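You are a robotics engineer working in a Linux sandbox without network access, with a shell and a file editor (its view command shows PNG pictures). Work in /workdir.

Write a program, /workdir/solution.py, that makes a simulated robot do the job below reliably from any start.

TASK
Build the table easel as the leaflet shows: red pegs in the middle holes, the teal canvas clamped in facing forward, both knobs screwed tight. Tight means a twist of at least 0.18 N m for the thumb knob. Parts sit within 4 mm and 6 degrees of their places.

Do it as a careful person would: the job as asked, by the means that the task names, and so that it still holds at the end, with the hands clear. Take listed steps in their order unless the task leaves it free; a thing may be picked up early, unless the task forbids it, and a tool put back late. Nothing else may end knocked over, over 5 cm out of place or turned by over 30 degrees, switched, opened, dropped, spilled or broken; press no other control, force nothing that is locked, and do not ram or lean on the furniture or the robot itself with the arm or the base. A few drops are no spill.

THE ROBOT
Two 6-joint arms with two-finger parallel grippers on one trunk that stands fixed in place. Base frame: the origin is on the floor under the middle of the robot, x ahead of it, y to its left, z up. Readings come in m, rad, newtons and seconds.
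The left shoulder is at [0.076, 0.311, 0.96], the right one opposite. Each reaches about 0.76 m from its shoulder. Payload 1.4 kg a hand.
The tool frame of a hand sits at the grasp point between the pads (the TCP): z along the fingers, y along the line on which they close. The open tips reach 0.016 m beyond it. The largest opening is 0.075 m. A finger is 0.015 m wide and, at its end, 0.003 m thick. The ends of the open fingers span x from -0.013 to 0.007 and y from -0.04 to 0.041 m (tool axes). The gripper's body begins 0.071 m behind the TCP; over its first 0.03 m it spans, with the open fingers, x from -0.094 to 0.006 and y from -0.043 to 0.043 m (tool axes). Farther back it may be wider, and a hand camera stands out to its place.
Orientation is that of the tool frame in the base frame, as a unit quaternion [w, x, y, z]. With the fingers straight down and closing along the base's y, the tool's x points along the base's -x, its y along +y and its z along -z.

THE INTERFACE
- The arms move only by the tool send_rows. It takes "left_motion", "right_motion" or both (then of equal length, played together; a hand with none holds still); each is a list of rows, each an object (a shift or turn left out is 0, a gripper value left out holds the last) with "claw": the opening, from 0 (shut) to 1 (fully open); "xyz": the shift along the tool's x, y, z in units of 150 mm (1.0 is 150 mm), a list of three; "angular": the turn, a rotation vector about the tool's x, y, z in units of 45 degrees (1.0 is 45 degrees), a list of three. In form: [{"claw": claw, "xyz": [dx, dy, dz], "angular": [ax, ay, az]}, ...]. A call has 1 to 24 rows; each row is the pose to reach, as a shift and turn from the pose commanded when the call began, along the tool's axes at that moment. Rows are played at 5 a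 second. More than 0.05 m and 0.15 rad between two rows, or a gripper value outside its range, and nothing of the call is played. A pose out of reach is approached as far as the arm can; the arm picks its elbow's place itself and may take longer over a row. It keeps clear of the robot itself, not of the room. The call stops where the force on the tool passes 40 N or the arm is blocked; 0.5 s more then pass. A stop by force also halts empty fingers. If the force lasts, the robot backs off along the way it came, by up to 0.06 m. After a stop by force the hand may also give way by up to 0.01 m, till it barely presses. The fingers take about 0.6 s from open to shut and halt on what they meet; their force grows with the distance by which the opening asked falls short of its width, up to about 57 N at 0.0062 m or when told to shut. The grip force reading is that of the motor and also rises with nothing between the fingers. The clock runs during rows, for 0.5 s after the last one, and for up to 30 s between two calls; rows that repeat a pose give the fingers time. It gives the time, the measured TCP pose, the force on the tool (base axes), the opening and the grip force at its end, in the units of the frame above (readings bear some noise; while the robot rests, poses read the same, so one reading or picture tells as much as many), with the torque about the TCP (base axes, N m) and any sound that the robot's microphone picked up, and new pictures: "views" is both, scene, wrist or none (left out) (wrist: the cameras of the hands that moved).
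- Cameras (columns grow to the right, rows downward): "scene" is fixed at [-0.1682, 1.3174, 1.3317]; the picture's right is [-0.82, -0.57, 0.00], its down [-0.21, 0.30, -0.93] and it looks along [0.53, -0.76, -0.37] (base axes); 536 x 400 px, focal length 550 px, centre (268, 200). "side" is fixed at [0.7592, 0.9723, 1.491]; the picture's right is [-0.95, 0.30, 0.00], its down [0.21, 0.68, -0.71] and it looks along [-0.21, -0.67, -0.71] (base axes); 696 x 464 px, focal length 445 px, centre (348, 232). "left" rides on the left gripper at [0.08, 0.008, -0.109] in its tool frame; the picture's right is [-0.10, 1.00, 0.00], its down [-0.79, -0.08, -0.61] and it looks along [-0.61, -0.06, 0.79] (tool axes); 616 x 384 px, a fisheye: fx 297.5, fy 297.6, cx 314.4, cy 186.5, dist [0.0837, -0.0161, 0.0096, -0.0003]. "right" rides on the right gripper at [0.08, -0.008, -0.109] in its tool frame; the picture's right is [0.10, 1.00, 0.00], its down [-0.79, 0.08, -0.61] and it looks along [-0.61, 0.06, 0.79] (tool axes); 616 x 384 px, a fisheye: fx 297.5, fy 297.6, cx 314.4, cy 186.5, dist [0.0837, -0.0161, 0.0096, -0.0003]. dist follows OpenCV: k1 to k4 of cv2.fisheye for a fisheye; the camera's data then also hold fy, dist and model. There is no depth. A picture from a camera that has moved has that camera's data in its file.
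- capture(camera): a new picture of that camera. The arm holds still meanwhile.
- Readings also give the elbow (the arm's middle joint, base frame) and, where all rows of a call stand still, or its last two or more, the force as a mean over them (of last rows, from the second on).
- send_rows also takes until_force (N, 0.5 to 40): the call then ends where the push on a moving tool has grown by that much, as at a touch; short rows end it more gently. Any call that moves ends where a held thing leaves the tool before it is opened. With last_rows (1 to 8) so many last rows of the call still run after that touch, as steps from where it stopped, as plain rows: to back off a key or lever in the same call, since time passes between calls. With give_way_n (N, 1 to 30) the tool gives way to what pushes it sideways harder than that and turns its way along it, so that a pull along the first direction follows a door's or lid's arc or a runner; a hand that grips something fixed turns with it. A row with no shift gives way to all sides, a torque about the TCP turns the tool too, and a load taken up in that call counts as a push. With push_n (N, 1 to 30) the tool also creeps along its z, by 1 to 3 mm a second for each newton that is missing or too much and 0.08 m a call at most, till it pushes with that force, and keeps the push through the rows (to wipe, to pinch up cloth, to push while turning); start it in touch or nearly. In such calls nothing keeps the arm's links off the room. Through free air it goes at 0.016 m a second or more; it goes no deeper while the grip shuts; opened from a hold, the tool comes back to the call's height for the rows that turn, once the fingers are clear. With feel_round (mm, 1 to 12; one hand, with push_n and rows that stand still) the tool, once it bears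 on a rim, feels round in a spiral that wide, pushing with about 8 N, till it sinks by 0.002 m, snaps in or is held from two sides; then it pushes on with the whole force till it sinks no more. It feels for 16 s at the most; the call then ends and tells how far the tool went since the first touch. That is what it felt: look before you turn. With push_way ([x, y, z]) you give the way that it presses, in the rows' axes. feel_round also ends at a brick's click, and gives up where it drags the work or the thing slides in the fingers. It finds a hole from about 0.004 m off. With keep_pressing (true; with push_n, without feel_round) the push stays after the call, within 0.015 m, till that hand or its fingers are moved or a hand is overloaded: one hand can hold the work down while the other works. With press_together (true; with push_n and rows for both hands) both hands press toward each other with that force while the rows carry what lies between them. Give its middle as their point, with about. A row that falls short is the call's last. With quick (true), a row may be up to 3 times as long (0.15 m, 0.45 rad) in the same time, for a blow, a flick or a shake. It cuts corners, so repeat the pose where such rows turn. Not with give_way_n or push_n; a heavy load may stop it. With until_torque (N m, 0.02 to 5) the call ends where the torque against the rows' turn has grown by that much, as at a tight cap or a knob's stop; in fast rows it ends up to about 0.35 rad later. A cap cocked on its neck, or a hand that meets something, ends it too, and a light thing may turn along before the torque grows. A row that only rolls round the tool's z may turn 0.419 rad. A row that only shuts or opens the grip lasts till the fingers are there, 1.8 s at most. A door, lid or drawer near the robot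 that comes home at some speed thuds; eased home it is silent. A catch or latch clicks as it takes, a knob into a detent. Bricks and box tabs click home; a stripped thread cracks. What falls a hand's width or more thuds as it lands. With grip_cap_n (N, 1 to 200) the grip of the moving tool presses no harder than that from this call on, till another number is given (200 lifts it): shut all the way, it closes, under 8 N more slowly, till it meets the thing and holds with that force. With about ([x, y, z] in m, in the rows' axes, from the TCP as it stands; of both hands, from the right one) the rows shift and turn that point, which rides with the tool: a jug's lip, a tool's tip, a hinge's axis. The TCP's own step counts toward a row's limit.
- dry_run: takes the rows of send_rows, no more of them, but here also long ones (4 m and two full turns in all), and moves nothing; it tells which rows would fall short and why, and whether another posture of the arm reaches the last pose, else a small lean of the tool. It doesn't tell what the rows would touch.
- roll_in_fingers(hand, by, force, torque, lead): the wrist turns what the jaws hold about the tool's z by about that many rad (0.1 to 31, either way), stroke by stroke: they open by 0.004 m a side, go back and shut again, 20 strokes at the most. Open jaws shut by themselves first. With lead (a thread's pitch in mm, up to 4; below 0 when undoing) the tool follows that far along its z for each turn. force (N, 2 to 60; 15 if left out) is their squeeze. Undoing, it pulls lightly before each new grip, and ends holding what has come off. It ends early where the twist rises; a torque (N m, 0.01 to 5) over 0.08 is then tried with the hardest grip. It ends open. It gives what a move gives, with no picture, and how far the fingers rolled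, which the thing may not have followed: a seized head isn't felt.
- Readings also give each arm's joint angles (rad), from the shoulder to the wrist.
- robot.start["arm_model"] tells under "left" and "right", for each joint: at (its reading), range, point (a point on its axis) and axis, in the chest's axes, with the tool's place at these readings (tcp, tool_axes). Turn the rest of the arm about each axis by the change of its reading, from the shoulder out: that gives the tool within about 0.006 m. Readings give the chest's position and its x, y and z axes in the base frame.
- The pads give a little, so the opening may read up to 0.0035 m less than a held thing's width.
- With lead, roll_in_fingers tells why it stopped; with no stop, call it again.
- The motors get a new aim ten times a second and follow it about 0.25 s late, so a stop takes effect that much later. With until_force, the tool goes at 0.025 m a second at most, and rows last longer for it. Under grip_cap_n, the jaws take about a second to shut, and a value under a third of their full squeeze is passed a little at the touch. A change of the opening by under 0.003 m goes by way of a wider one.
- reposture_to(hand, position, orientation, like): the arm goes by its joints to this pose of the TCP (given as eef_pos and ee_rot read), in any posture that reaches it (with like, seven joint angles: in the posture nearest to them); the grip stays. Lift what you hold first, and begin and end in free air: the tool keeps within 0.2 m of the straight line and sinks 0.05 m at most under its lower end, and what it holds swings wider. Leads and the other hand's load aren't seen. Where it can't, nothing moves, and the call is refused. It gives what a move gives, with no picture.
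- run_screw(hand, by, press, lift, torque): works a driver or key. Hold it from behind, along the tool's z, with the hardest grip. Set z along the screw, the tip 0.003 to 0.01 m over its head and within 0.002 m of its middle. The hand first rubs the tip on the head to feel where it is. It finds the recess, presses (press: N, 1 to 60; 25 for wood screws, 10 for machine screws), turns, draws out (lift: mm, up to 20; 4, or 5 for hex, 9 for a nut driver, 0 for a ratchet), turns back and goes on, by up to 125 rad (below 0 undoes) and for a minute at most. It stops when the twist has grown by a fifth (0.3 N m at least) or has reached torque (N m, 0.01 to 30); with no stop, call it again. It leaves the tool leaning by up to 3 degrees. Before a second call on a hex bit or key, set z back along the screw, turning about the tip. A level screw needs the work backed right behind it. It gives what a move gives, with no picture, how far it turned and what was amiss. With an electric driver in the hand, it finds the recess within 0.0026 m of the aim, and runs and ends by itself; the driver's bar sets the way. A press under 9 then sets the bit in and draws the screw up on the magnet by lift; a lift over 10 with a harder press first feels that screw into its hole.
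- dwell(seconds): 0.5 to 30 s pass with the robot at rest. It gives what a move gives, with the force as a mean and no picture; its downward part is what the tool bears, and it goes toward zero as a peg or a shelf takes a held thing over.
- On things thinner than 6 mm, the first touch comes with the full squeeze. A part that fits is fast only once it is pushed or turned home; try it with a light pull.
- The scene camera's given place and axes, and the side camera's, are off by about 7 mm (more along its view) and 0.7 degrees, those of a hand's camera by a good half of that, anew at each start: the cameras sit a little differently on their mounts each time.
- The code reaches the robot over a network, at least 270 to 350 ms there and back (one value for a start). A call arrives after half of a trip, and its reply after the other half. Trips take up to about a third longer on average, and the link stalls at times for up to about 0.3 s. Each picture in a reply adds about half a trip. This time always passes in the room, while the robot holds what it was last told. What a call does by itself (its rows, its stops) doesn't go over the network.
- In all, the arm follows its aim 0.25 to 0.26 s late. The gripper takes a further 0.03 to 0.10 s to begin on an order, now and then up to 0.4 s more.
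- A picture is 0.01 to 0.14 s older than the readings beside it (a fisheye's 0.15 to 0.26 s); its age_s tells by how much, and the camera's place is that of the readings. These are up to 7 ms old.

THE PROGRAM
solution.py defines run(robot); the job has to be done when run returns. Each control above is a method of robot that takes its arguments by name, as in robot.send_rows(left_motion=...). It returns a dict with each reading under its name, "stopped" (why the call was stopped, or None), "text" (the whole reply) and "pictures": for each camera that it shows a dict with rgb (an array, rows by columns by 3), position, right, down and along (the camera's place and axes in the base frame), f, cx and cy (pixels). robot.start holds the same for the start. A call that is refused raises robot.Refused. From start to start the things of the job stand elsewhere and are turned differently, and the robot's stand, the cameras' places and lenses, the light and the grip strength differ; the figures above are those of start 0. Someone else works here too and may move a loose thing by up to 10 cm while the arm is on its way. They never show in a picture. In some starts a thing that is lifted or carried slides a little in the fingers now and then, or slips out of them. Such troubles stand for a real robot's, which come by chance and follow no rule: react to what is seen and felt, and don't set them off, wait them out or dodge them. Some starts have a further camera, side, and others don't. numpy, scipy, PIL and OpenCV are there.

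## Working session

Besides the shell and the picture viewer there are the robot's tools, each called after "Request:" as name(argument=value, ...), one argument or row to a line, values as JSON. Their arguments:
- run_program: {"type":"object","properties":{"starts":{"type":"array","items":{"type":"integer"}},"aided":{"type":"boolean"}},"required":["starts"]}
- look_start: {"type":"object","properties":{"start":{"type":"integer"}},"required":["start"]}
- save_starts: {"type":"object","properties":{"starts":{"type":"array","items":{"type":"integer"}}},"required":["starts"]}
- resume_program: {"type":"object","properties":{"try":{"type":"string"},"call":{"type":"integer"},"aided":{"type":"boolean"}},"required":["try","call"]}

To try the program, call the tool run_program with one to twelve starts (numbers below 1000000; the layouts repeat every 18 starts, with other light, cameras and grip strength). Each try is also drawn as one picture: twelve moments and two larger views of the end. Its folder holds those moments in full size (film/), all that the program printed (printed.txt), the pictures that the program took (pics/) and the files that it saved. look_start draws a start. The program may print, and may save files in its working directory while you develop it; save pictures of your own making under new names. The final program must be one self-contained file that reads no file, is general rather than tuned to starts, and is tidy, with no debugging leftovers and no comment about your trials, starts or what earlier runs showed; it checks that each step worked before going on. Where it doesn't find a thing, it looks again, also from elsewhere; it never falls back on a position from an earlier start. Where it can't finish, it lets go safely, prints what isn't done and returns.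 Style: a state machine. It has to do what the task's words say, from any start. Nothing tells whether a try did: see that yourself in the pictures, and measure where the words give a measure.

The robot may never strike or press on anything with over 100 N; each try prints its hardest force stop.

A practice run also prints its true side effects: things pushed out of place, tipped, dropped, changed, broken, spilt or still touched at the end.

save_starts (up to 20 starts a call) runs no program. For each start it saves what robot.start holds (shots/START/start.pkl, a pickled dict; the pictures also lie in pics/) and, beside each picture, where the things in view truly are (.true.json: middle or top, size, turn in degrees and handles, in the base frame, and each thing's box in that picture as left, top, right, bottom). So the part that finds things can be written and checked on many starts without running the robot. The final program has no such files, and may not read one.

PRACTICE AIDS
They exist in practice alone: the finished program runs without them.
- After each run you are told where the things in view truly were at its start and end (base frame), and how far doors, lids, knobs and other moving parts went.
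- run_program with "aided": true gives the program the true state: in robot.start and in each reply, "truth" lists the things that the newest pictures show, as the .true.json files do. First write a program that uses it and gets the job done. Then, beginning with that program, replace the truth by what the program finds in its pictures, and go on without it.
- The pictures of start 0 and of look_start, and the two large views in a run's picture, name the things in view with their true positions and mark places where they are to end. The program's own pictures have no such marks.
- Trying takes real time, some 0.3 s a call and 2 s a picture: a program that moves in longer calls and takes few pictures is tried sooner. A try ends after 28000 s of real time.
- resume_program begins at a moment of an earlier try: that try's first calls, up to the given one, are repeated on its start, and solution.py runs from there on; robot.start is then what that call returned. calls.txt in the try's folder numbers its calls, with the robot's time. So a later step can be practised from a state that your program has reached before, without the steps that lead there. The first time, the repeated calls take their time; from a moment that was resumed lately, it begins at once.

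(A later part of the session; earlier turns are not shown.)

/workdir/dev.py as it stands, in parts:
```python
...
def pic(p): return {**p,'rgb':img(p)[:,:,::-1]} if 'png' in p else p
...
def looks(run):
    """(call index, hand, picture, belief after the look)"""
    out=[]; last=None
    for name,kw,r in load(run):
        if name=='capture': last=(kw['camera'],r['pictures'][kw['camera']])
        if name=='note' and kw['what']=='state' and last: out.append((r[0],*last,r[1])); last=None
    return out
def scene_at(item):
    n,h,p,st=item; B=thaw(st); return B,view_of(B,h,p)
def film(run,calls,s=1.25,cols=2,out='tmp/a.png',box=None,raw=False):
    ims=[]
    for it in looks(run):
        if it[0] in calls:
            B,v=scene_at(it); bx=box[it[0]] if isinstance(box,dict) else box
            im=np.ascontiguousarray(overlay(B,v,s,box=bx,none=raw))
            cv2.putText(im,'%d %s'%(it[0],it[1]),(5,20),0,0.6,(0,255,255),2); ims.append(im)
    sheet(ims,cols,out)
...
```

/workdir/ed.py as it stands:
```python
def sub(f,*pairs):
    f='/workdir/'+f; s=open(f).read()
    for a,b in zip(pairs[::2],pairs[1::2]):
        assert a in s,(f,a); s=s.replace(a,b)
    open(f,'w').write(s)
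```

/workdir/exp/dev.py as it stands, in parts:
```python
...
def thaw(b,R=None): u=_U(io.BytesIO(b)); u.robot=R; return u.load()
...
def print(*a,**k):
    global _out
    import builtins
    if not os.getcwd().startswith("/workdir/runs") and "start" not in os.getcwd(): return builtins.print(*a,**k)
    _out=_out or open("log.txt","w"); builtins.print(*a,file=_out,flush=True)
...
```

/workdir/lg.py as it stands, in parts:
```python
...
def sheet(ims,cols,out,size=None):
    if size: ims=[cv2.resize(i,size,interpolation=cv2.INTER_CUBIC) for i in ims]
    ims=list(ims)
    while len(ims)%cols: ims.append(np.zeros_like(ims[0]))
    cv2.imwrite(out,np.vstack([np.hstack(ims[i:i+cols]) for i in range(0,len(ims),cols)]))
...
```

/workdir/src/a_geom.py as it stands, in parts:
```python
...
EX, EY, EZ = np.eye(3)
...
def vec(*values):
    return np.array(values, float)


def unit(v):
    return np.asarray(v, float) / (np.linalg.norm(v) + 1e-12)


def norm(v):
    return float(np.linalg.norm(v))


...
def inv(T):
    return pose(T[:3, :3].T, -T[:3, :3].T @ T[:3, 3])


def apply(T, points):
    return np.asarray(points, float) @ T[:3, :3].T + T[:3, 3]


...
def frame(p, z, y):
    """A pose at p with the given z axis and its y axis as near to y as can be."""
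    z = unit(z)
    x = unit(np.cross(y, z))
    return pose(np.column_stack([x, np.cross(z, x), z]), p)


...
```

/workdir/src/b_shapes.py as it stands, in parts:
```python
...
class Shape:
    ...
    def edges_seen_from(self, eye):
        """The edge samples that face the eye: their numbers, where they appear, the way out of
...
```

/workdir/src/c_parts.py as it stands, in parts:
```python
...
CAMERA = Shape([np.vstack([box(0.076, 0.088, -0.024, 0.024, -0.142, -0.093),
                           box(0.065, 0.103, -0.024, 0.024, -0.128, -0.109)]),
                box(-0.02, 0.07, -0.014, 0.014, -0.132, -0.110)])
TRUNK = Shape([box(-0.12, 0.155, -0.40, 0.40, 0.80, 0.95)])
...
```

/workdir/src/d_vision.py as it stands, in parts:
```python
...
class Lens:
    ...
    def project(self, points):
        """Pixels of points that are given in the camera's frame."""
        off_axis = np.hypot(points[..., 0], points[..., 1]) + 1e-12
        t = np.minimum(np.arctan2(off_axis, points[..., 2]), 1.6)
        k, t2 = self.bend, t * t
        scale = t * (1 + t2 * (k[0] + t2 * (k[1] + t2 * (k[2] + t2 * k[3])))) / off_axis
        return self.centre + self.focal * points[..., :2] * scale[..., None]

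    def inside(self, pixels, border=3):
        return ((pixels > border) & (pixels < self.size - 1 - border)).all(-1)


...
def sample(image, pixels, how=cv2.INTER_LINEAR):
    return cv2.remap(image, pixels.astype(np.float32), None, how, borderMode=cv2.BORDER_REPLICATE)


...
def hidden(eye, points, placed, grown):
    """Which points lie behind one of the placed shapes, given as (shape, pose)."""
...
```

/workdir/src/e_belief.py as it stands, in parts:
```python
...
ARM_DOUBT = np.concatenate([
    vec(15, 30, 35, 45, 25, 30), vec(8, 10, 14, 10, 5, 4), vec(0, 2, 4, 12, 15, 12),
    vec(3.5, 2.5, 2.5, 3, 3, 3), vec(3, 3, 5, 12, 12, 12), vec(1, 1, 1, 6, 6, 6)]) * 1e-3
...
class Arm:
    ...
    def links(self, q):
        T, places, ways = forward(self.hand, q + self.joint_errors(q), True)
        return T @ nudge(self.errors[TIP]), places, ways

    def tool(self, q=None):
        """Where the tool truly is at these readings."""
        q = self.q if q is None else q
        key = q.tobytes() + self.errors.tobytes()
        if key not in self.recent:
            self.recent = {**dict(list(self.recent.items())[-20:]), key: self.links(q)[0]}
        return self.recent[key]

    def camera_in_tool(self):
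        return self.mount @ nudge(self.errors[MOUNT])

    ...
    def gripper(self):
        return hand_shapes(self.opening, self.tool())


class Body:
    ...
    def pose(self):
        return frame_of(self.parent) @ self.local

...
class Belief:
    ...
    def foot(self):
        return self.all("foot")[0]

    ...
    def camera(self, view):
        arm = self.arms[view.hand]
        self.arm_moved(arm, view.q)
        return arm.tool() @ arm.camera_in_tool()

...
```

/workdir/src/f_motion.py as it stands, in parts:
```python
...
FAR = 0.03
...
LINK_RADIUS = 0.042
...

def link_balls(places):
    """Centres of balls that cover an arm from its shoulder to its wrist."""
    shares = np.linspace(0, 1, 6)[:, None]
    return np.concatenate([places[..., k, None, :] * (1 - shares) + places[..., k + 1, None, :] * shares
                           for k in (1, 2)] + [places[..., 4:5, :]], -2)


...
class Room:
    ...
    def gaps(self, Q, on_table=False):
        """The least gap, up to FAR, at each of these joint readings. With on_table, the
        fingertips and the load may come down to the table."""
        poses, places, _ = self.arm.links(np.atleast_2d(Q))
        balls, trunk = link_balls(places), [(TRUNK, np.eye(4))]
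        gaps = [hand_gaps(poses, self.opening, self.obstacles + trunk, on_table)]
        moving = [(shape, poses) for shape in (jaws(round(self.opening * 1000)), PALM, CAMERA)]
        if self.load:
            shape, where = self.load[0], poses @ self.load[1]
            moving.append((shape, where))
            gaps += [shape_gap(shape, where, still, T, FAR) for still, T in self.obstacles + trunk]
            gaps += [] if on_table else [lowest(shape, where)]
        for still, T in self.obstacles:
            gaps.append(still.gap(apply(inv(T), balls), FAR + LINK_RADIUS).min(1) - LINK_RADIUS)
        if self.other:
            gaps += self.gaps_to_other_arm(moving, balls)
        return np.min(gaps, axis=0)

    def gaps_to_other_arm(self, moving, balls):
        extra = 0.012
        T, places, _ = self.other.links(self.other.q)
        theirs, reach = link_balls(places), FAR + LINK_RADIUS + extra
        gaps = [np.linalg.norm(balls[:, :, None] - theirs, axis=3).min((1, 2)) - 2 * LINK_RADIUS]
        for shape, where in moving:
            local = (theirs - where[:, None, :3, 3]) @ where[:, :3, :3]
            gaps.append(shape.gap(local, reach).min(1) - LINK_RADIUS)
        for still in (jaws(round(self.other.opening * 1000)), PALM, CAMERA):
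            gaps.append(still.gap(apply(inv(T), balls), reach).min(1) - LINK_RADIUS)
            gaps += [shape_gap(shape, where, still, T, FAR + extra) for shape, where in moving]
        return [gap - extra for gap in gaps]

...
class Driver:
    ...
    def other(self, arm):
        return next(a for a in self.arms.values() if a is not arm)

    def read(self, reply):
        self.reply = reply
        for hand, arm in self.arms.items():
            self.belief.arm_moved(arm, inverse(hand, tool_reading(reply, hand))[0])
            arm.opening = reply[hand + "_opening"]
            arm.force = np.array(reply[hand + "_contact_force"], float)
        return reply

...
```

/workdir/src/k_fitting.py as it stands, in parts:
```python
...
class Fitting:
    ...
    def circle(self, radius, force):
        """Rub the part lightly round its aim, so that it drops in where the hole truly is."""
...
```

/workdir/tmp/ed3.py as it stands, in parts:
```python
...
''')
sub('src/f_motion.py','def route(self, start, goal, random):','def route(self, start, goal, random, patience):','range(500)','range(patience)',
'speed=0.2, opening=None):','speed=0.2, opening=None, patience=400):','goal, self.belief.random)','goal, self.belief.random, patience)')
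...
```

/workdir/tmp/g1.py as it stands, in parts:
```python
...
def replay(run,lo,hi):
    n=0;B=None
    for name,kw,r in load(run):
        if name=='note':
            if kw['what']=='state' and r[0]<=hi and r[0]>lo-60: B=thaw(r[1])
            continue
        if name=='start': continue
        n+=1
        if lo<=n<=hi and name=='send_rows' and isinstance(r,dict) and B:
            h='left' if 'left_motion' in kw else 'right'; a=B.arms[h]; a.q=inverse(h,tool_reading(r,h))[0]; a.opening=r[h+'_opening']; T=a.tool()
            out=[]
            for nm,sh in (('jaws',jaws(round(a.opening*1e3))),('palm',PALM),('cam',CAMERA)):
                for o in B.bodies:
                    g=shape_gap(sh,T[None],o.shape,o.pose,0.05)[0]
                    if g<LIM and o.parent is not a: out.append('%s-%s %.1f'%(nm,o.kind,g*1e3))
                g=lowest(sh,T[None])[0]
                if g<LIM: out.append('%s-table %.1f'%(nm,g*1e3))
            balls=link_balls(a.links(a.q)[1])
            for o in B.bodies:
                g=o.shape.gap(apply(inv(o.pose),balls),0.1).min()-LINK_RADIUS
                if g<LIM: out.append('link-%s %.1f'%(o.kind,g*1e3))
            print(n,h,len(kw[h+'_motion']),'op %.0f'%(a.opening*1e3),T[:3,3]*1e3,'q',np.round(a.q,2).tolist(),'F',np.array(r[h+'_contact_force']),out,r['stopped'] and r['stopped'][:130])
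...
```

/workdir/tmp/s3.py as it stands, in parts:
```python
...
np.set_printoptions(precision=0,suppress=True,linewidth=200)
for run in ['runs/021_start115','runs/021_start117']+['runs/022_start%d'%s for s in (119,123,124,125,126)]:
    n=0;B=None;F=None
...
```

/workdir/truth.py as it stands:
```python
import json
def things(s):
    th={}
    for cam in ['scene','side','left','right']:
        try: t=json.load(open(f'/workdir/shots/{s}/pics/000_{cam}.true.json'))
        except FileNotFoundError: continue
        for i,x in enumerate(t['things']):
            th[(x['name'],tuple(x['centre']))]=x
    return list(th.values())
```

```bash
cd /workdir; export OMP_NUM_THREADS=1 OPENBLAS_NUM_THREADS=1; cat > tmp/c4.py <<'E'
exec(open('dev.py').read())
C_=[]
def wf(o):
    T,places,ways=o.links(o.q); d=unit(places[4]-places[3]); return pose(np.column_stack([ways[4],ways[3],np.cross(ways[4],ways[3])]),places[4]),places
for s in (119,127,124,126,121):
    run='runs/022_start%d'%s
    for it in looks(run):
        B=thaw(it[3]); a=B.arms[it[1]]; o=[x for x in B.arms.values() if x is not a][0]
        C=a.tool()@a.camera_in_tool(); T,pl=wf(o); P=T[:3,3]; c=apply(inv(C),P)
        if c[2]<0.02 or not a.lens.inside(a.lens.project(c),40): continue
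        if hidden(C[:3,3],apply(T,np.array([vec(0,0,0),vec(0.08,0,0),vec(-0.03,0,0.06)])),[(b.shape,b.pose) for b in B.bodies]+a.gripper(),0.003).any(): continue
        d=unit(apply(inv(T),C[:3,3])); C_.append((norm(c),d,run,it))
print(len(C_))
want=[vec(0,1,0),vec(0,-1,0),vec(1,0,0),vec(0,0,-1),vec(0.5,0.7,-0.5),vec(0.5,-0.7,-0.5)]
ims=[];px=560;size=0.42
for w in want:
    dist,d,run,it=min(C_,key=lambda x:x[0]+0.9*norm(x[1]-unit(w)))
    B,v=scene_at(it); a=B.arms[it[1]]; o=[x for x in B.arms.values() if x is not a][0]; C=B.camera(v); eye=C[:3,3]; T,pl=wf(o); P=T[:3,3]
    F=frame(eye,P-eye,-T[:3,2] if abs(d[2])<0.8 else T[:3,0]); u=(np.arange(px)-px/2+.5)/px*size
    G=np.dstack([*np.meshgrid(u,u),np.full((px,px),dist)])
    im=sample(np.array(pic(it[2])['rgb'],np.float32),v.project(apply(inv(C)@F,G)),cv2.INTER_LANCZOS4); im=np.ascontiguousarray((255*(im[:,:,::-1]/255).clip(0,1)**0.6).astype(np.uint8))
    pr=lambda Q:(lambda Q:Q[:,:2]/Q[:,2:]*dist/size*px+px/2)(apply(inv(F),Q))
    for sh,TT in o.gripper()+[(CAMERA,o.tool())]:
        kk,Q,_,_=sh.edges_seen_from(apply(inv(TT),eye))
        for x,y in pr(apply(TT,Q))[::2]: cv2.circle(im,(int(x),int(y)),1,(0,0,255),-1)
    balls=link_balls(*o.links(o.q)[1:]) if link_balls.__code__.co_argcount==2 else link_balls(pl)
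    for b,(x,y) in zip(balls,pr(balls)):
        z=apply(inv(F),b)[2]
        if z>0.05: cv2.circle(im,(int(x),int(y)),int(LINK_RADIUS/z*dist/size*px),(0,255,0),1)
    for x,y in pr(apply(T,np.outer(np.arange(0,0.13,0.02),EX))): cv2.circle(im,(int(x),int(y)),2,(255,0,0),-1)
    cv2.putText(im,'%s %d d%.0f %s q4 %.1f'%(run[-3:],it[0],dist*1e3,np.round(d,1).tolist(),o.q[4]),(3,14),0,0.5,(0,255,255)); ims.append(im)
sheet(ims,3,'tmp/a.png')
E
python3 tmp/c4.py
cat > tmp/d1.py <<'E'
exec(open('dev.py').read())
np.set_printoptions(precision=1,suppress=True,linewidth=200)
run,lo,hi=sys.argv[1],int(sys.argv[2]),int(sys.argv[3])
for it in looks(run):
    if lo<=it[0]<=hi:
        B=thaw(it[3]); ev=np.linalg.eigvalsh(B.spread)
        print(it[0],it[1],[(h,round(float(np.abs(a.errors/np.maximum(ARM_DOUBT,1e-9)).max()),1)) for h,a in B.arms.items()],'eig %.1e %.1e'%(ev[0],ev[-1]),B.foot.middle*1e3)
E
python3 tmp/d1.py runs/022_start120 560 604; python3 tmp/d1.py runs/022_start122 600 665
```

```text
82
560 right [('left', 2.8), ('right', 1.8)] eig -1.8e-22 2.0e-03 [507.9 246.2 769.5]
561 left [('left', 2.8), ('right', 1.8)] eig -1.8e-20 2.0e-03 [508.3 245.9 769.5]
562 right [('left', 2.8), ('right', 1.9)] eig -8.7e-24 2.0e-03 [508.4 245.9 769.5]
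566 left [('left', 2.8), ('right', 1.9)] eig -2.0e-23 2.0e-03 [508.1 246.5 769.5]
567 right [('left', 2.8), ('right', 1.9)] eig -3.6e-21 2.0e-03 [508.4 247.  769.5]
571 left [('left', 2.8), ('right', 1.9)] eig -3.9e-21 2.0e-03 [508.4 246.4 769.5]
572 right [('left', 2.8), ('right', 1.9)] eig -9.3e-21 2.0e-03 [508.6 246.7 769.5]
574 left [('left', 2.7), ('right', 1.9)] eig -2.3e-23 2.0e-03 [508.6 246.4 769.4]
576 right [('left', 2.8), ('right', 1.9)] eig -1.2e-23 2.0e-03 [508.1 246.2 769.4]
581 left [('left', 2.8), ('right', 1.9)] eig -3.4e-21 2.0e-03 [508.1 246.4 769.4]
583 left [('left', 2.8), ('right', 1.9)] eig -5.6e-20 2.0e-03 [508.  246.4 769.4]
588 right [('left', 2.8), ('right', 1.9)] eig -1.1e-23 2.0e-03 [508.1 246.5 769.4]
589 left [('left', 2.8), ('right', 1.9)] eig -4.2e-23 2.0e-03 [508.5 246.3 769.4]
590 right [('left', 2.8), ('right', 1.9)] eig -5.9e-22 2.0e-03 [508.6 246.4 769.5]
592 left [('left', 2.8), ('right', 1.9)] eig -1.4e-20 2.0e-03 [508.3 247.6 769.5]
593 right [('left', 2.8), ('right', 1.9)] eig -4.4e-22 2.0e-03 [508.4 247.3 769.5]
597 left [('left', 2.8), ('right', 1.9)] eig -1.2e-20 2.0e-03 [508.3 246.5 769.5]
598 right [('left', 2.8), ('right', 1.9)] eig -1.3e-20 2.0e-03 [508.4 246.5 769.5]
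600 left [('left', 2.8), ('right', 1.9)] eig -7.7e-24 2.0e-03 [508.4 246.5 769.5]
602 right [('left', 2.8), ('right', 1.9)] eig -1.5e-20 2.0e-03 [508.6 246.6 769.5]
601 left [('left', 2.3), ('right', 3.1)] eig -7.0e-21 4.0e-04 [511.6 252.2 770. ]
603 left [('left', 2.3), ('right', 3.1)] eig -2.6e-22 4.0e-04 [511.5 252.2 770. ]
606 left [('left', 2.2), ('right', 3.1)] eig -5.1e-22 4.0e-04 [511.5 252.2 770. ]
609 left [('left', 2.3), ('right', 3.1)] eig -3.8e-22 4.0e-04 [511.5 252.2 770. ]
610 left [('left', 2.3), ('right', 3.1)] eig -1.7e-23 4.0e-04 [511.5 252.2 770. ]
612 left [('left', 2.3), ('right', 3.1)] eig -7.9e-22 1.1e-03 [511.4 252.2 770. ]
613 left [('left', 2.3), ('right', 3.1)] eig -1.2e-23 1.1e-03 [511.4 252.2 770. ]
616 right [('left', 2.3), ('right', 3.1)] eig -2.5e-21 1.1e-03 [511.4 252.2 770. ]
617 right [('left', 2.3), ('right', 3.1)] eig -5.0e-21 1.1e-03 [511.4 252.2 770. ]
619 right [('left', 2.3), ('right', 3.1)] eig -4.0e-21 1.1e-03 [511.4 252.2 770. ]
621 right [('left', 2.3), ('right', 3.1)] eig -2.1e-23 1.1e-03 [511.4 252.2 770. ]
622 right [('left', 2.3), ('right', 3.1)] eig -2.1e-23 1.1e-03 [511.4 252.2 770. ]
626 left [('left', 2.2), ('right', 3.1)] eig -1.4e-21 1.1e-03 [511.4 252.2 770. ]
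628 left [('left', 2.2), ('right', 3.1)] eig -1.3e-23 1.1e-03 [511.4 252.2 770. ]
630 left [('left', 2.2), ('right', 3.1)] eig -5.7e-22 1.1e-03 [511.4 252.2 770. ]
631 left [('left', 2.2), ('right', 3.1)] eig -1.6e-21 1.1e-03 [511.4 252.2 770. ]
634 right [('left', 2.2), ('right', 3.1)] eig -2.0e-23 1.1e-03 [511.4 252.3 770. ]
637 left [('left', 2.2), ('right', 3.1)] eig -1.1e-20 1.1e-03 [511.4 252.3 770. ]
638 left [('left', 2.2), ('right', 3.1)] eig -4.8e-21 1.1e-03 [511.4 252.3 770. ]
640 left [('left', 2.2), ('right', 3.1)] eig -6.8e-22 1.1e-03 [511.4 252.3 770. ]
641 left [('left', 2.2), ('right', 3.1)] eig -1.2e-20 1.1e-03 [511.4 252.3 770. ]
643 left [('left', 2.2), ('right', 3.1)] eig -3.2e-22 1.1e-03 [511.4 252.3 770. ]
644 left [('left', 2.2), ('right', 3.1)] eig -1.9e-21 1.1e-03 [511.4 252.3 770. ]
647 right [('left', 2.2), ('right', 3.1)] eig -1.2e-22 1.1e-03 [511.4 252.3 770. ]
648 right [('left', 2.2), ('right', 3.1)] eig -1.2e-22 1.1e-03 [511.4 252.3 770. ]
651 left [('left', 2.2), ('right', 3.1)] eig -3.1e-23 1.1e-03 [511.3 252.3 770. ]
652 left [('left', 2.2), ('right', 3.1)] eig -1.5e-23 1.1e-03 [511.3 252.3 770. ]
655 right [('left', 2.2), ('right', 3.1)] eig -1.5e-23 1.1e-03 [511.3 252.3 770. ]
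656 right [('left', 2.2), ('right', 3.1)] eig -1.5e-23 1.1e-03 [511.3 252.3 770. ]
658 right [('left', 2.2), ('right', 3.1)] eig -8.1e-22 1.1e-03 [511.3 252.3 770. ]
660 right [('left', 2.2), ('right', 3.1)] eig -1.1e-20 1.1e-03 [511.3 252.3 770. ]
661 right [('left', 2.2), ('right', 3.1)] eig -4.9e-22 1.1e-03 [511.3 252.3 770. ]
665 left [('left', 2.2), ('right', 3.1)] eig -1.1e-21 1.1e-03 [511.3 252.3 770. ]
```

View /workdir/tmp/a.png

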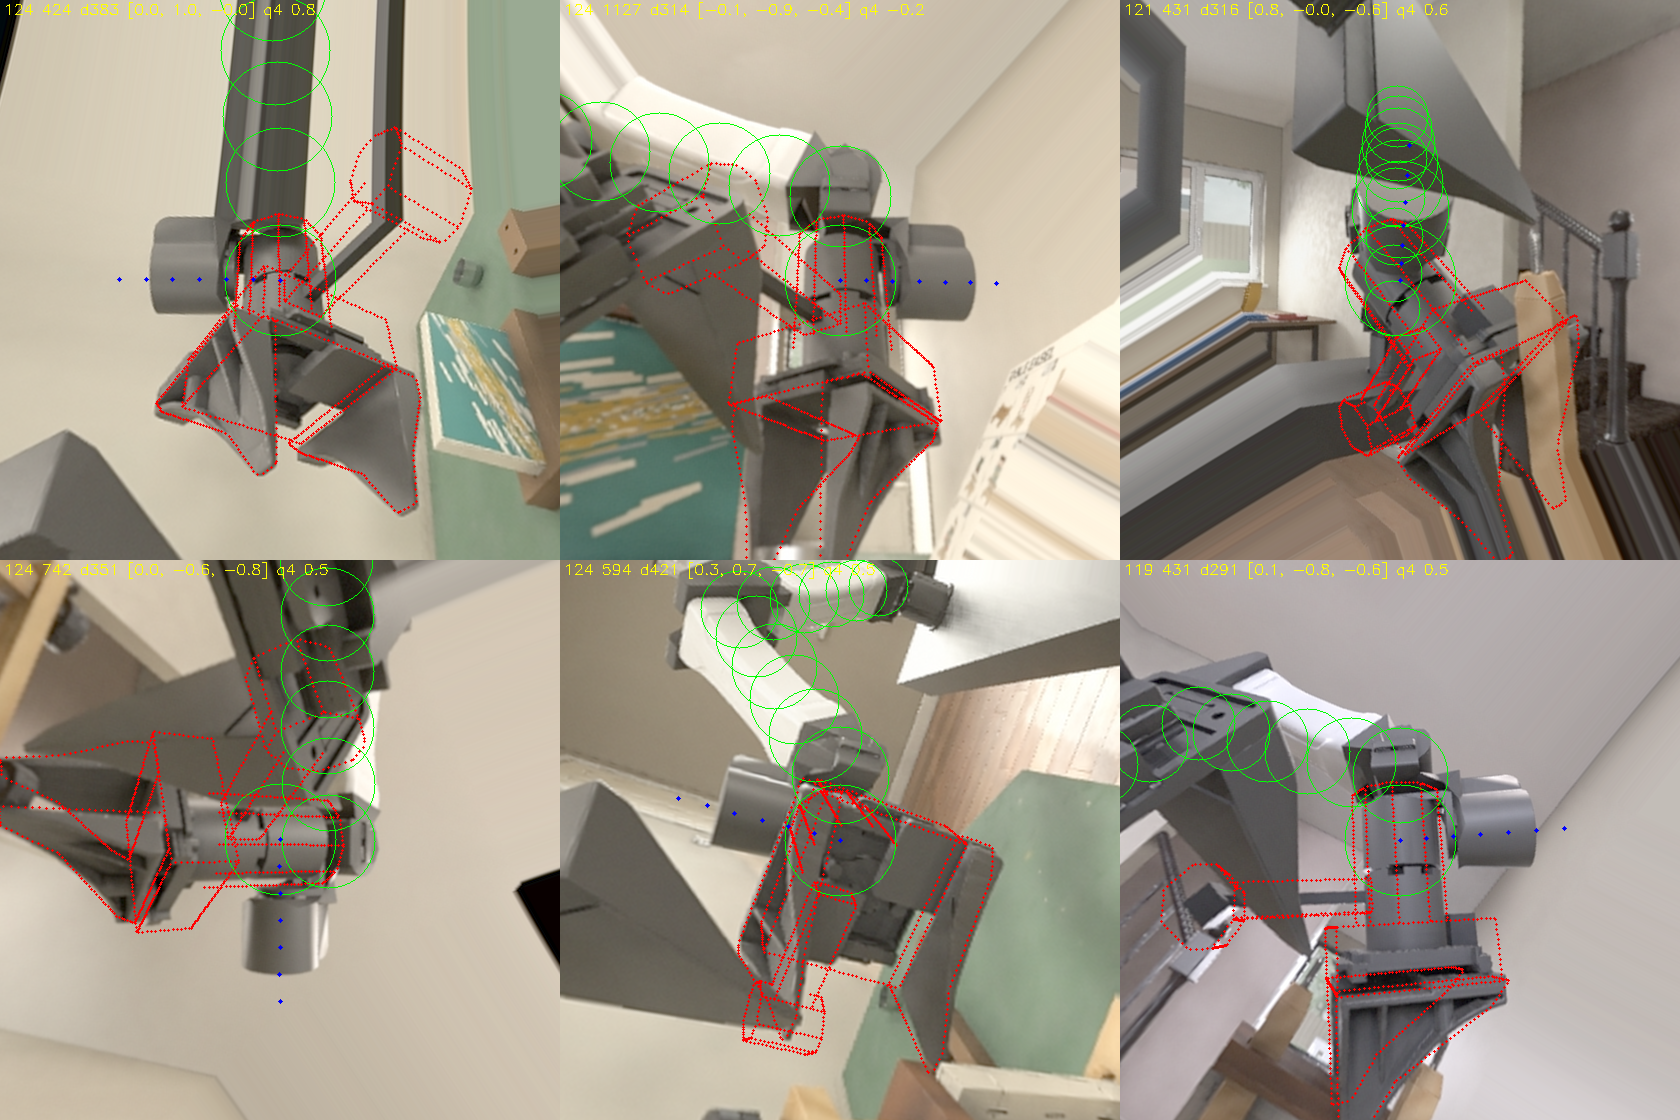

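```bash
cd /workdir; export OMP_NUM_THREADS=1 OPENBLAS_NUM_THREADS=1; grep -n "link_balls" src/*.py | cut -c1-200; python3 - <<'E'
from ed import sub
sub('src/f_motion.py','''def link_balls(places):
    """Centres of balls that cover an arm from its shoulder to its wrist."""
    shares = np.linspace(0, 1, 6)[:, None]
    return np.concatenate([places[..., k, None, :] * (1 - shares) + places[..., k + 1, None, :] * shares
                           for k in (1, 2)] + [places[..., 4:5, :]], -2)
''','''def link_balls(places, ways):
    """Centres of balls that cover an arm: upper arm, bent forearm, wrist and the motor that stands out from it."""
    shares, hump = np.linspace(0, 1, 6)[:, None], vec(0, 0.1, 0.13, 0.09, 0.045, 0)[:, None]
    upper, fore = (places[..., k, None, :] * (1 - shares) + places[..., k + 1, None, :] * shares for k in (1, 2))
    fore = fore + hump * np.cross(places[..., 3:4, :] - places[..., 2:3, :], ways[..., 2:3, :])
    wrist = places[..., 4:5, :] + vec(0, 0.045, 0.076)[:, None] * ways[..., 4:5, :]
    return np.concatenate([upper[..., 1:5, :], fore, wrist], -2)
''',
'''        poses, places, _ = self.arm.links(np.atleast_2d(Q))
        balls, trunk = link_balls(places), [(TRUNK, np.eye(4))]''','''        poses, *joints = self.arm.links(np.atleast_2d(Q))
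        balls, trunk = link_balls(*joints), [(TRUNK, np.eye(4))]''',
'''        T, places, _ = self.other.links(self.other.q)
        theirs, reach = link_balls(places), FAR + LINK_RADIUS + extra''','''        T, *joints = self.other.links(self.other.q)
        theirs, reach = link_balls(*joints), FAR + LINK_RADIUS + extra''')
E
grep -n "link_balls" src/*.py | cut -c1-200; cat src/g_survey.py
```

```text
src/f_motion.py:22:def link_balls(places):
src/f_motion.py:58:        balls, trunk = link_balls(places), [(TRUNK, np.eye(4))]
src/f_motion.py:75:        theirs, reach = link_balls(places), FAR + LINK_RADIUS + extra
src/h_plans.py:225:    balls = link_balls(hold.arm.links(hold.arm.solve(path[0] @ hold.T)[0])[1])
src/i_stand.py:45:    balls = (link_balls(arm.links(Q[good])[1]) - T[:, None, :3, 3]) @ T[:, :3, :3]
src/f_motion.py:22:def link_balls(places, ways):
src/f_motion.py:60:        balls, trunk = link_balls(*joints), [(TRUNK, np.eye(4))]
src/f_motion.py:77:        theirs, reach = link_balls(*joints), FAR + LINK_RADIUS + extra
src/h_plans.py:225:    balls = link_balls(hold.arm.links(hold.arm.solve(path[0] @ hold.T)[0])[1])
src/i_stand.py:45:    balls = (link_balls(arm.links(Q[good])[1]) - T[:, None, :3, 3]) @ T[:, :3, :3]
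from f_motion import *

# ---------------------------------------------------------------- looking

# Joint angles, in degrees, from which the hands' cameras see the whole table between them.
SURVEY = {
    "left": ((-26, 5, 92, 81, 1, 26), (-32, 40, 49, 80, 12, 22), (-17, 35, 61, 72, 6, -39),
             (15, 19, 91, 70, -10, 40), (22, 20, 76, 63, 11, -31), (38, 10, 88, 81, -7, -39)),
    "right": ((41, 21, 74, 78, 9, -31), (37, 42, 46, 80, -13, -32), (21, 24, 84, 66, 8, -72),
              (3, 33, 65, 62, -5, 46), (12, 19, 77, 73, -20, -2), (6, -5, 102, 81, 0, 4)),
}
PARKED = vec(1.0, -0.05, 1.45, 1.2, 0, 0)


def parked(arm):
    return PARKED * vec(SIDE[arm.hand], 1, 1, 1, 1, 1)


def table_outline(belief, views):
    """The table's top as a flat solid, from where the pictures show its colour."""
    x, y = np.meshgrid(np.arange(0.1, 1.1, 0.005), np.arange(-0.8, 1.1, 0.005), indexing="ij")
    cells = np.dstack([x, y, np.full(x.shape, TABLE_Z)])
    green = np.zeros(x.shape, bool)
    for view in views:
        seen = apply(inv(belief.camera(view)), cells)
        pixels = view.project(seen)
        green |= (view.inside(pixels) & (np.linalg.norm(seen, axis=2) < 0.6)
                  & (sample(view.likeness(("table",)), pixels) > 0.6))
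    labels, _ = ndimage.label(ndimage.binary_opening(green, iterations=2))
    top = cells[labels == 1 + np.argmax(np.bincount(labels.ravel())[1:])]
    top = top[ConvexHull(top[:, :2]).vertices]
    return Solid(np.vstack([top - EZ, top + EZ]))


def vantages(arm, point, room, distances, random, count=1500):
    """Clear postures from which the arm's camera looks at the point past its own fingers."""
    out = point - arm_base(arm.hand)
    R = (axis_turns(2, np.arctan2(out[1], out[0]) + random.uniform(-0.5, 0.5, count))
         @ axis_turns(1, -random.uniform(-0.1, 1.6, count))
         @ axis_turns(0, random.uniform(-0.9, 0.9, count))
         @ axis_turns(2, random.uniform(-1.8, 1.8, count)) @ TOOL_DOWN)
    rays = np.column_stack([random.uniform(-0.4, 0.4, count), random.uniform(-0.42, -0.18, count),
                            np.ones(count)])
    rays *= (random.uniform(*distances, count) / np.linalg.norm(rays, axis=1))[:, None]
    poses = np.tile(np.eye(4), (count, 1, 1))
    poses[:, :3, :3] = R
    poses[:, :3, 3] = point - np.einsum("nij,nj->ni", R, apply(arm.camera_in_tool(), rays))
    Q, spare = arm.solve(poses)
    Q = Q[spare > 0.08][:150]
    return Q[room.gaps(Q) > TRAVEL_GAP] if len(Q) else Q


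def shown(arm, q, points, placed):
    """How well the arm's camera would show each of these points on the table from a posture."""
    T = arm.tool(q)
    camera = T @ arm.camera_in_tool()
    seen = apply(inv(camera), points)
    free = ~hidden(camera[:3, 3], points, placed + hand_shapes(arm.opening, T), 0.008)
    distance = np.linalg.norm(seen, axis=1)
    steep = (camera[2, 3] - TABLE_Z) / distance
    return arm.lens.inside(arm.lens.project(seen), 20) * free * np.minimum(0.42 * steep / distance, 1)


def best_vantages(belief, arm, other, points, bodies, room):
    """Postures for a look, first those whose picture would tell most about how the two bodies
    stand to each other at these points."""
    pivot = np.mean(points, axis=0)
    J = np.vstack([belief.jacobian(body, pivot) for body in bodies])
    prior = np.diag(np.tile(vec(4e-4, 4e-4, 4e-4, 4e-3, 4e-3, 4e-3) ** 2, 3))
    prior[:12, :12] += J @ belief.spread @ J.T
    prior[12:, 12:] *= 50
    between = np.vstack([lever(shift(*pivot), point)[:3] for point in points])
    between = np.hstack([between, -between, 0 * between])
    scored = []
    for q in vantages(arm, pivot, room, (0.11, 0.32), belief.random)[:30]:
        T = arm.tool(q)
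        precision = np.linalg.inv(prior)
        for k, body in enumerate(bodies):
            others = ([(b.shape, b.pose) for b in belief.bodies if b is not body]
                      + hand_shapes(arm.opening, T) + other.gripper())
            camera = T @ arm.camera_in_tool()
            shape, colours = body.looks_from(camera[:3, 3])
            outline = Outline(arm.lens, camera, shape, body.pose, pivot, others, [])
            A = np.zeros((len(outline.pixels), 18))
            A[:, 6 * k:6 * k + 6], A[:, 12:] = outline.jacobian, -outline.jacobian
            precision += A.T @ (A * outline.weight[:, None] * (0.003 if "linen" in colours else 0.3))
        scored.append((np.sqrt(np.trace(between @ np.linalg.inv(precision) @ between.T) / len(points))
                       + 1e-4 * joint_way(q, arm.q), q))
    return [q for _, q in sorted(scored, key=lambda pair: pair[0])]
```

```bash
cd /workdir; export OMP_NUM_THREADS=1 OPENBLAS_NUM_THREADS=1; sed -i 's/link_balls(hold.arm.links(hold.arm.solve(path\[0\] @ hold.T)\[0\])\[1\])/link_balls(*hold.arm.links(hold.arm.solve(path[0] @ hold.T)[0])[1:])/' src/h_plans.py; sed -i 's/link_balls(arm.links(Q\[good\])\[1\])/link_balls(*arm.links(Q[good])[1:])/' src/i_stand.py; sed -i 's/link_balls(a.links(a.q)\[1\])/link_balls(*a.links(a.q)[1:])/' tmp/g1.py; python3 tmp/c4.py; cat src/i_stand.py; LIM=0.012 python3 tmp/g1.py 119:541:541 119:555:555 123:1182:1182 123:1198:1198 124:1060:1060 126:314:315 125:1241:1243 117:495:497 | cut -c1-260
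```

```text
82
from h_plans import *

# ---------------------------------------------------------------- where the easel should stand

STAND_STEP, STAND_TURN = 0.015, rad(10)
RADII, YAWS = np.arange(0.24, 0.80, 0.02), np.arange(37) * STAND_TURN


def stands_before(arm):
    """Poses of the foot straight ahead of the arm, at each of the radii and yaws."""
    x, y, _ = arm_base(arm.hand)
    return np.array([flat(x + r, y, TABLE_Z, yaw) for r in RADII for yaw in YAWS])


def stand_index(arm, x, y, yaw):
    """Where among those radii and yaws a stand lies, as the arm sees it."""
    dx, dy = x - arm_base(arm.hand)[0], y - arm_base(arm.hand)[1]
    return [(np.hypot(dx, dy) - RADII[0]) / 0.02, (yaw - np.arctan2(dy, dx)) % (2 * np.pi) / STAND_TURN]


class Reach:
    """How well each arm reaches a place of the easel with its tools, wherever the easel stands.
    An arm's zone is the room that has to stay free for picking the part up."""

    def __init__(self, tools, zones):
        self.zones = zones
        self.tables = {arm: np.maximum(fitting_worth(arm, its, stands_before(arm)), -0.2).reshape(len(RADII), -1)
                       for arm, its in tools.items() if its}

    def at(self, stands):
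        worth = np.full(stands.x.shape, -0.2)
        for arm, table in self.tables.items():
            index = stand_index(arm, stands.x, stands.y, stands.yaw)
            blocked = stands.touching(self.zones[arm]) if self.zones.get(arm) else 0
            worth = np.maximum(worth, ndimage.map_coordinates(table, index, order=1, cval=-0.2) - 0.5 * blocked)
        return worth.ravel()


def can_hold(arm, easel, feet, tools, margin):
    """For each pose of the foot and each of these tools on it, whether the arm gets there with
    its links clear of the easel, which is given as (shape, pose on the foot)."""
    Q, spare = arm.solve(feet[:, None] @ tools)
    good = spare > 0.07 + 3 * margin
    T = feet[np.nonzero(good)[0]]
    balls = (link_balls(*arm.links(Q[good])[1:]) - T[:, None, :3, 3]) @ T[:, :3, :3]
    needed = LINK_RADIUS + TRAVEL_GAP + margin
    good[good] = np.all([shape.gap(apply(inv(local), balls), 2 * needed).min(1) > needed
                         for shape, local in easel], axis=0)
    return good


def easel_parts(belief, foot):
    return [(b.shape, inv(foot.pose) @ b.pose) for b in belief.bodies if b is foot or b.parent is foot]


class Stands:
    """A lattice of poses of the easel on the table, with the cheapest way to slide it to each."""

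    def __init__(self, belief, foot):
        (x, y), yaw = foot.pose[:2, 3], yaw_of(foot.pose)
        axes = [at + STAND_STEP * np.arange(min(round((low - at) / STAND_STEP), 0),
                                            max(round((high - at) / STAND_STEP), 0) + 1)
                for at, low, high in ((x, 0.30, 0.62), (y, -0.1, 0.55))]
        self.x, self.y, self.yaw = np.meshgrid(*axes, yaw + np.arange(36) * STAND_TURN, indexing="ij")
        self.start = np.argmin(np.hypot(self.x - x, self.y - y) + np.abs(self.yaw - yaw))
        self.easel = easel_parts(belief, foot)
        points = np.vstack([apply(local, shape.probes) for shape, local in self.easel])
        self.points, self.tall = thinned(points[:, :2]), thinned(points[points[:, 2] > 0.04, :2])
        self.others = [b for b in belief.bodies if b is not foot and b.parent is None]
        fixed, loose = (self.clearance(placed_as(b for b in self.others if (b.kind in FIXED) == which),
                                       self.x, self.y, self.yaw) for which in (True, False))
        ends = self.placed(oblong(0.226, 0.205, 0)[:, :2], self.x, self.y, self.yaw)
        self.overhang = belief.table.depth(np.stack([*ends, np.full(ends[0].shape, TABLE_Z)], -1)).max(-1)
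        self.room = np.minimum(fixed, loose)
        toll = (1 + 6 * np.clip(1 - self.room / 0.025, 0, 1) ** 2 + 40 * (loose < 0.005)
                + 60 * np.maximum(self.overhang, 0))
        allowed = ((fixed > min(0.008, fixed.flat[self.start] - 0.003))
                   & (self.overhang < max(0.04, self.overhang.flat[self.start] + 0.005)))
        holds = self.holds(belief.arms.values())
        self.cost, self.before = dijkstra(self.graph(toll + 3 / (1 + holds.sum(-1)), allowed, holds),
                                          indices=self.start, return_predecessors=True)

    @staticmethod
    def placed(points, x, y, yaw):
        cos, sin = np.cos(yaw)[..., None], np.sin(yaw)[..., None]
        return (x[..., None] + cos * points[:, 0] - sin * points[:, 1],
                y[..., None] + sin * points[:, 0] + cos * points[:, 1])

    def clearance(self, placed, x, y, yaw, tall=False):
        grid, points = clearance_map(placed), self.tall if tall else self.points
        return np.array([clearance_at(grid, *self.placed(points, *row)).min(-1) for row in zip(x, y, yaw)])

    def touching(self, placed):
        """At which stands the easel comes near these placed shapes."""
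        return np.minimum(*(self.clearance([(shape, T) for shape, T in placed if (lowest(shape, T[None]) > 0.045) == tall],
                                           self.x, self.y, self.yaw, tall) for tall in (False, True))) < 0.012

    def holds(self, arms):
        """For each stand, which of the holds on the foot an arm can have there."""
        standing = shift(0, 0, TABLE_Z)
        easel = [(shape, standing @ local) for shape, local in self.easel]
        tools = np.array([g.T for g in GRASPS["foot"] if hand_gaps(
            np.array(pick_path(standing)) @ g.T, opening_for(g.width, 0.007), easel, True).min() > 0.003])
        free = clearance_at(clearance_map(placed_as(b for b in self.others if b.kind in FIXED)),
                            *self.placed(tools[:, :2, 3], self.x, self.y, self.yaw)) > 0.04
        holds = []
        for arm in arms:
            table = can_hold(arm, self.easel, stands_before(arm), tools, 0.008)
            r, yaw = np.round(stand_index(arm, self.x, self.y, self.yaw)).astype(int)
            holds.append(table[np.clip(r, 0, len(RADII) - 1) * len(YAWS) + yaw] & free)
        return np.concatenate(holds, -1)

    def graph(self, toll, allowed, holds):
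        index = np.arange(toll.size).reshape(toll.shape)
        holds = np.packbits(holds, -1).reshape(toll.size, -1)
        holds[self.start] = 255
        edges = []
        for step in itertools.product((-1, 0, 1), repeat=3):
            a, b = index.ravel(), np.roll(index, step, (0, 1, 2)).ravel()
            length = np.hypot(np.hypot(self.x.flat[a] - self.x.flat[b], self.y.flat[a] - self.y.flat[b]),
                              0.12 * STAND_TURN * step[2])
            use = allowed.flat[a] & allowed.flat[b] & (length < 0.05) & (a != b) & (holds[a] & holds[b]).any(1)
            edges.append((a[use], b[use], (length * (toll.flat[a] + toll.flat[b]) / 2)[use]))
        a, b, cost = map(np.concatenate, zip(*edges))
        return sparse.csr_matrix((cost, (a, b)), (toll.size,) * 2)

    def ways(self, reaches, shunned, keep_out):
        """The ways to stands that suit the first of the places to come; first those that suit
        the longest run of them. Stands near the shunned poses or the placed shapes are left out."""
        x, y, yaw = self.x.ravel(), self.y.ravel(), self.yaw.ravel()
        worth = np.array([reach.at(self) for reach in reaches])
        run = np.cumprod(np.clip(worth / 0.55, 0, 1), axis=0)
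        merit = (3 * run[0] + 0.6 * (run * worth).sum(0) - 0.5 * self.cost - 1.2 * np.abs(y - 0.15)
                 - 50 * np.maximum(self.overhang.ravel() + 0.005, 0)
                 - 40 * np.maximum(0.02 - self.room.ravel(), 0))
        merit[(worth[0] < 0.3) | (self.overhang.ravel() > 0.02)] = -np.inf
        merit[self.touching(keep_out).ravel()] = -np.inf
        while True:
            for T in shunned:
                merit[(np.hypot(x - T[0, 3], y - T[1, 3]) < 0.035) & (np.abs(wrap(yaw - yaw_of(T))) < 0.3)] = -np.inf
            nodes = [int(np.argmax(merit))]
            if not np.isfinite(merit[nodes[0]]):
                return
            while nodes[0] != self.start:
                nodes.insert(0, self.before[nodes[0]])
            way = np.column_stack([x[nodes], y[nodes], np.unwrap(yaw[nodes])])
            way[1:-1] = (way[:-2] + 2 * way[1:-1] + way[2:]) / 4
            way = [flat(a, b, TABLE_Z, c) for a, b, c in way]
            shunned = way[-1:]
            yield way

    def in_the_way(self, way):
        """The loose parts that the easel would run into."""
        x, y, yaw = np.array([[(T[0, 3], T[1, 3], yaw_of(T))] for T in way[1:] + way[-1:]]).transpose(2, 0, 1)
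        return [body for body in self.others
                if body.kind not in FIXED and self.clearance(placed_as([body]), x, y, yaw).min() < 0.004]


def sliding_hold(planner, foot, path, ignored=()):
    """The hold on the foot that takes it farthest along the path, and how many poses that is;
    None if there is none."""
    rest = planner.belief.placed([foot, *ignored])
    easel, path, found = easel_parts(planner.belief, foot), np.array(path), []
    for hold in planner.picks(foot, foot.pose, ignored=ignored):
        gaps = Room(hold.arm, hold.opening(0.007), rest).gaps(hold.arm.solve(path @ hold.T)[0], True)
        good = can_hold(hold.arm, easel, path, hold.T[None], 0.0)[:, 0] & (gaps > 0.008)
        count = int(np.cumprod(good[1:]).sum()) + 1
        if count > 1:
            found.append((count * (1 + (count == len(path))) + 4 * hold.worth, hold, count))
    return max(found, key=lambda item: item[0])[1:] if found else None
-- 119:541:541
541 left 6 op 30 [411.4 216.7 759.3] q [-0.18, 0.47, 2.51, -0.53, -0.19, -0.32] F [1.2 5.8 0.1] ['jaws-foot -12.9', 'jaws-ledge -6.9', 'jaws-upright 0.8', 'jaws-canvas -7.3', 'jaws-peg 11.1', 'jaws-table 3.5', 'palm-ledge -19.0', 'palm-upright 6.8', 'palm-canv
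-- 119:555:555
555 left 11 op 56 [420.6 218.7 770.2] q [-0.15, 0.45, 2.52, -0.6, -0.23, -0.31] F [-0.8  0.   1.5] ['jaws-foot 8.1', 'jaws-ledge 10.7', 'jaws-upright 11.8', 'palm-upright 10.5', 'link-upright -23.4', 'link-clamp -24.7', 'link-canvas -6.9', 'link-rail -15.7'] N
-- 123:1182:1182
1182 left 6 op 32 [418.3 158.9 763.8] q [-0.3, 0.48, 2.39, -0.46, -0.38, -0.53] F [-3.4  4.6  1.4] ['jaws-foot -12.3', 'jaws-ledge -6.3', 'jaws-canvas 0.6', 'jaws-cup -10.6', 'jaws-table 7.2', 'palm-ledge -12.2', 'palm-upright 10.8', 'palm-canvas -3.3', 'palm-
-- 123:1198:1198
1198 left 15 op 56 [458.7 194.6 778.3] q [-0.11, 0.53, 2.25, -0.32, -0.62, -0.75] F [-2.  -1.6  2.9] ['jaws-foot -5.3', 'jaws-ledge 4.3', 'jaws-upright 6.3', 'jaws-peg 9.9', 'palm-ledge 10.2', 'palm-upright 7.9', 'palm-clamp 10.4', 'link-upright -14.2', 'link-
-- 124:1060:1060
1060 left 4 op 30 [345.8 306.7 767.3] q [-0.17, 0.28, 2.82, -0.7, 0.46, 0.5] F [-2.  -2.4  8.5] ['jaws-foot 8.1', 'jaws-table 11.7'] None
-- 126:314:315
314 left 6 op 30 [441.1 269.4 761.1] q [-0.24, 0.52, 2.35, -0.39, 0.51, 0.61] F [-0.5 -1.6 -0.5] ['jaws-foot -13.9', 'jaws-upright 2.4', 'jaws-peg -1.1', 'jaws-table 5.8', 'palm-upright 10.5'] None
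315 left 6 op 30 [437.5 255.3 761.1] q [-0.31, 0.54, 2.26, -0.19, 0.65, 0.86] F [-0.8  0.2  0.5] ['jaws-foot -13.7', 'jaws-upright 10.8', 'jaws-peg 7.3', 'jaws-table 5.9'] None
-- 125:1241:1243
1241 right 6 op 30 [354.  154.2 763.5] q [1.12, 1.06, 1.18, 0.51, -0.69, -1.06] F [-0.2 -6.9 -2.8] ['jaws-foot -5.6', 'jaws-ledge -8.1', 'jaws-canvas 5.2', 'jaws-peg 5.6', 'jaws-table 8.1'] None
1242 right 8 op 31 [347.7 179.9 780.5] q [1.15, 1.32, 0.57, 1.04, -0.7, -1.23] F [  2.5 -13.  -22.8] ['jaws-foot -6.1', 'jaws-ledge 5.2'] None
1243 right 2 op 30 [348.1 179.4 779.8] q [1.15, 1.3, 0.6, 1.01, -0.69, -1.21] F [  3.3  -6.2 -15.2] ['jaws-foot -6.8', 'jaws-ledge 4.3'] None
-- 117:495:497
495 left 12 op 56 [458.  279.9 785.5] q [-0.21, 0.45, 2.34, -0.41, 0.43, 0.49] F [-1.2  0.2  0.6] ['jaws-foot 7.3', 'jaws-ledge 8.9', 'jaws-upright 8.0', 'palm-upright 6.8', 'link-upright -18.7'] None
497 left 11 op 56 [449.9 284.6 757.5] q [-0.19, 0.53, 2.33, -0.44, 0.43, 0.5] F [-1.2 -1.  -0.9] ['jaws-foot 4.3', 'jaws-table 1.9', 'link-upright -19.5'] None
```

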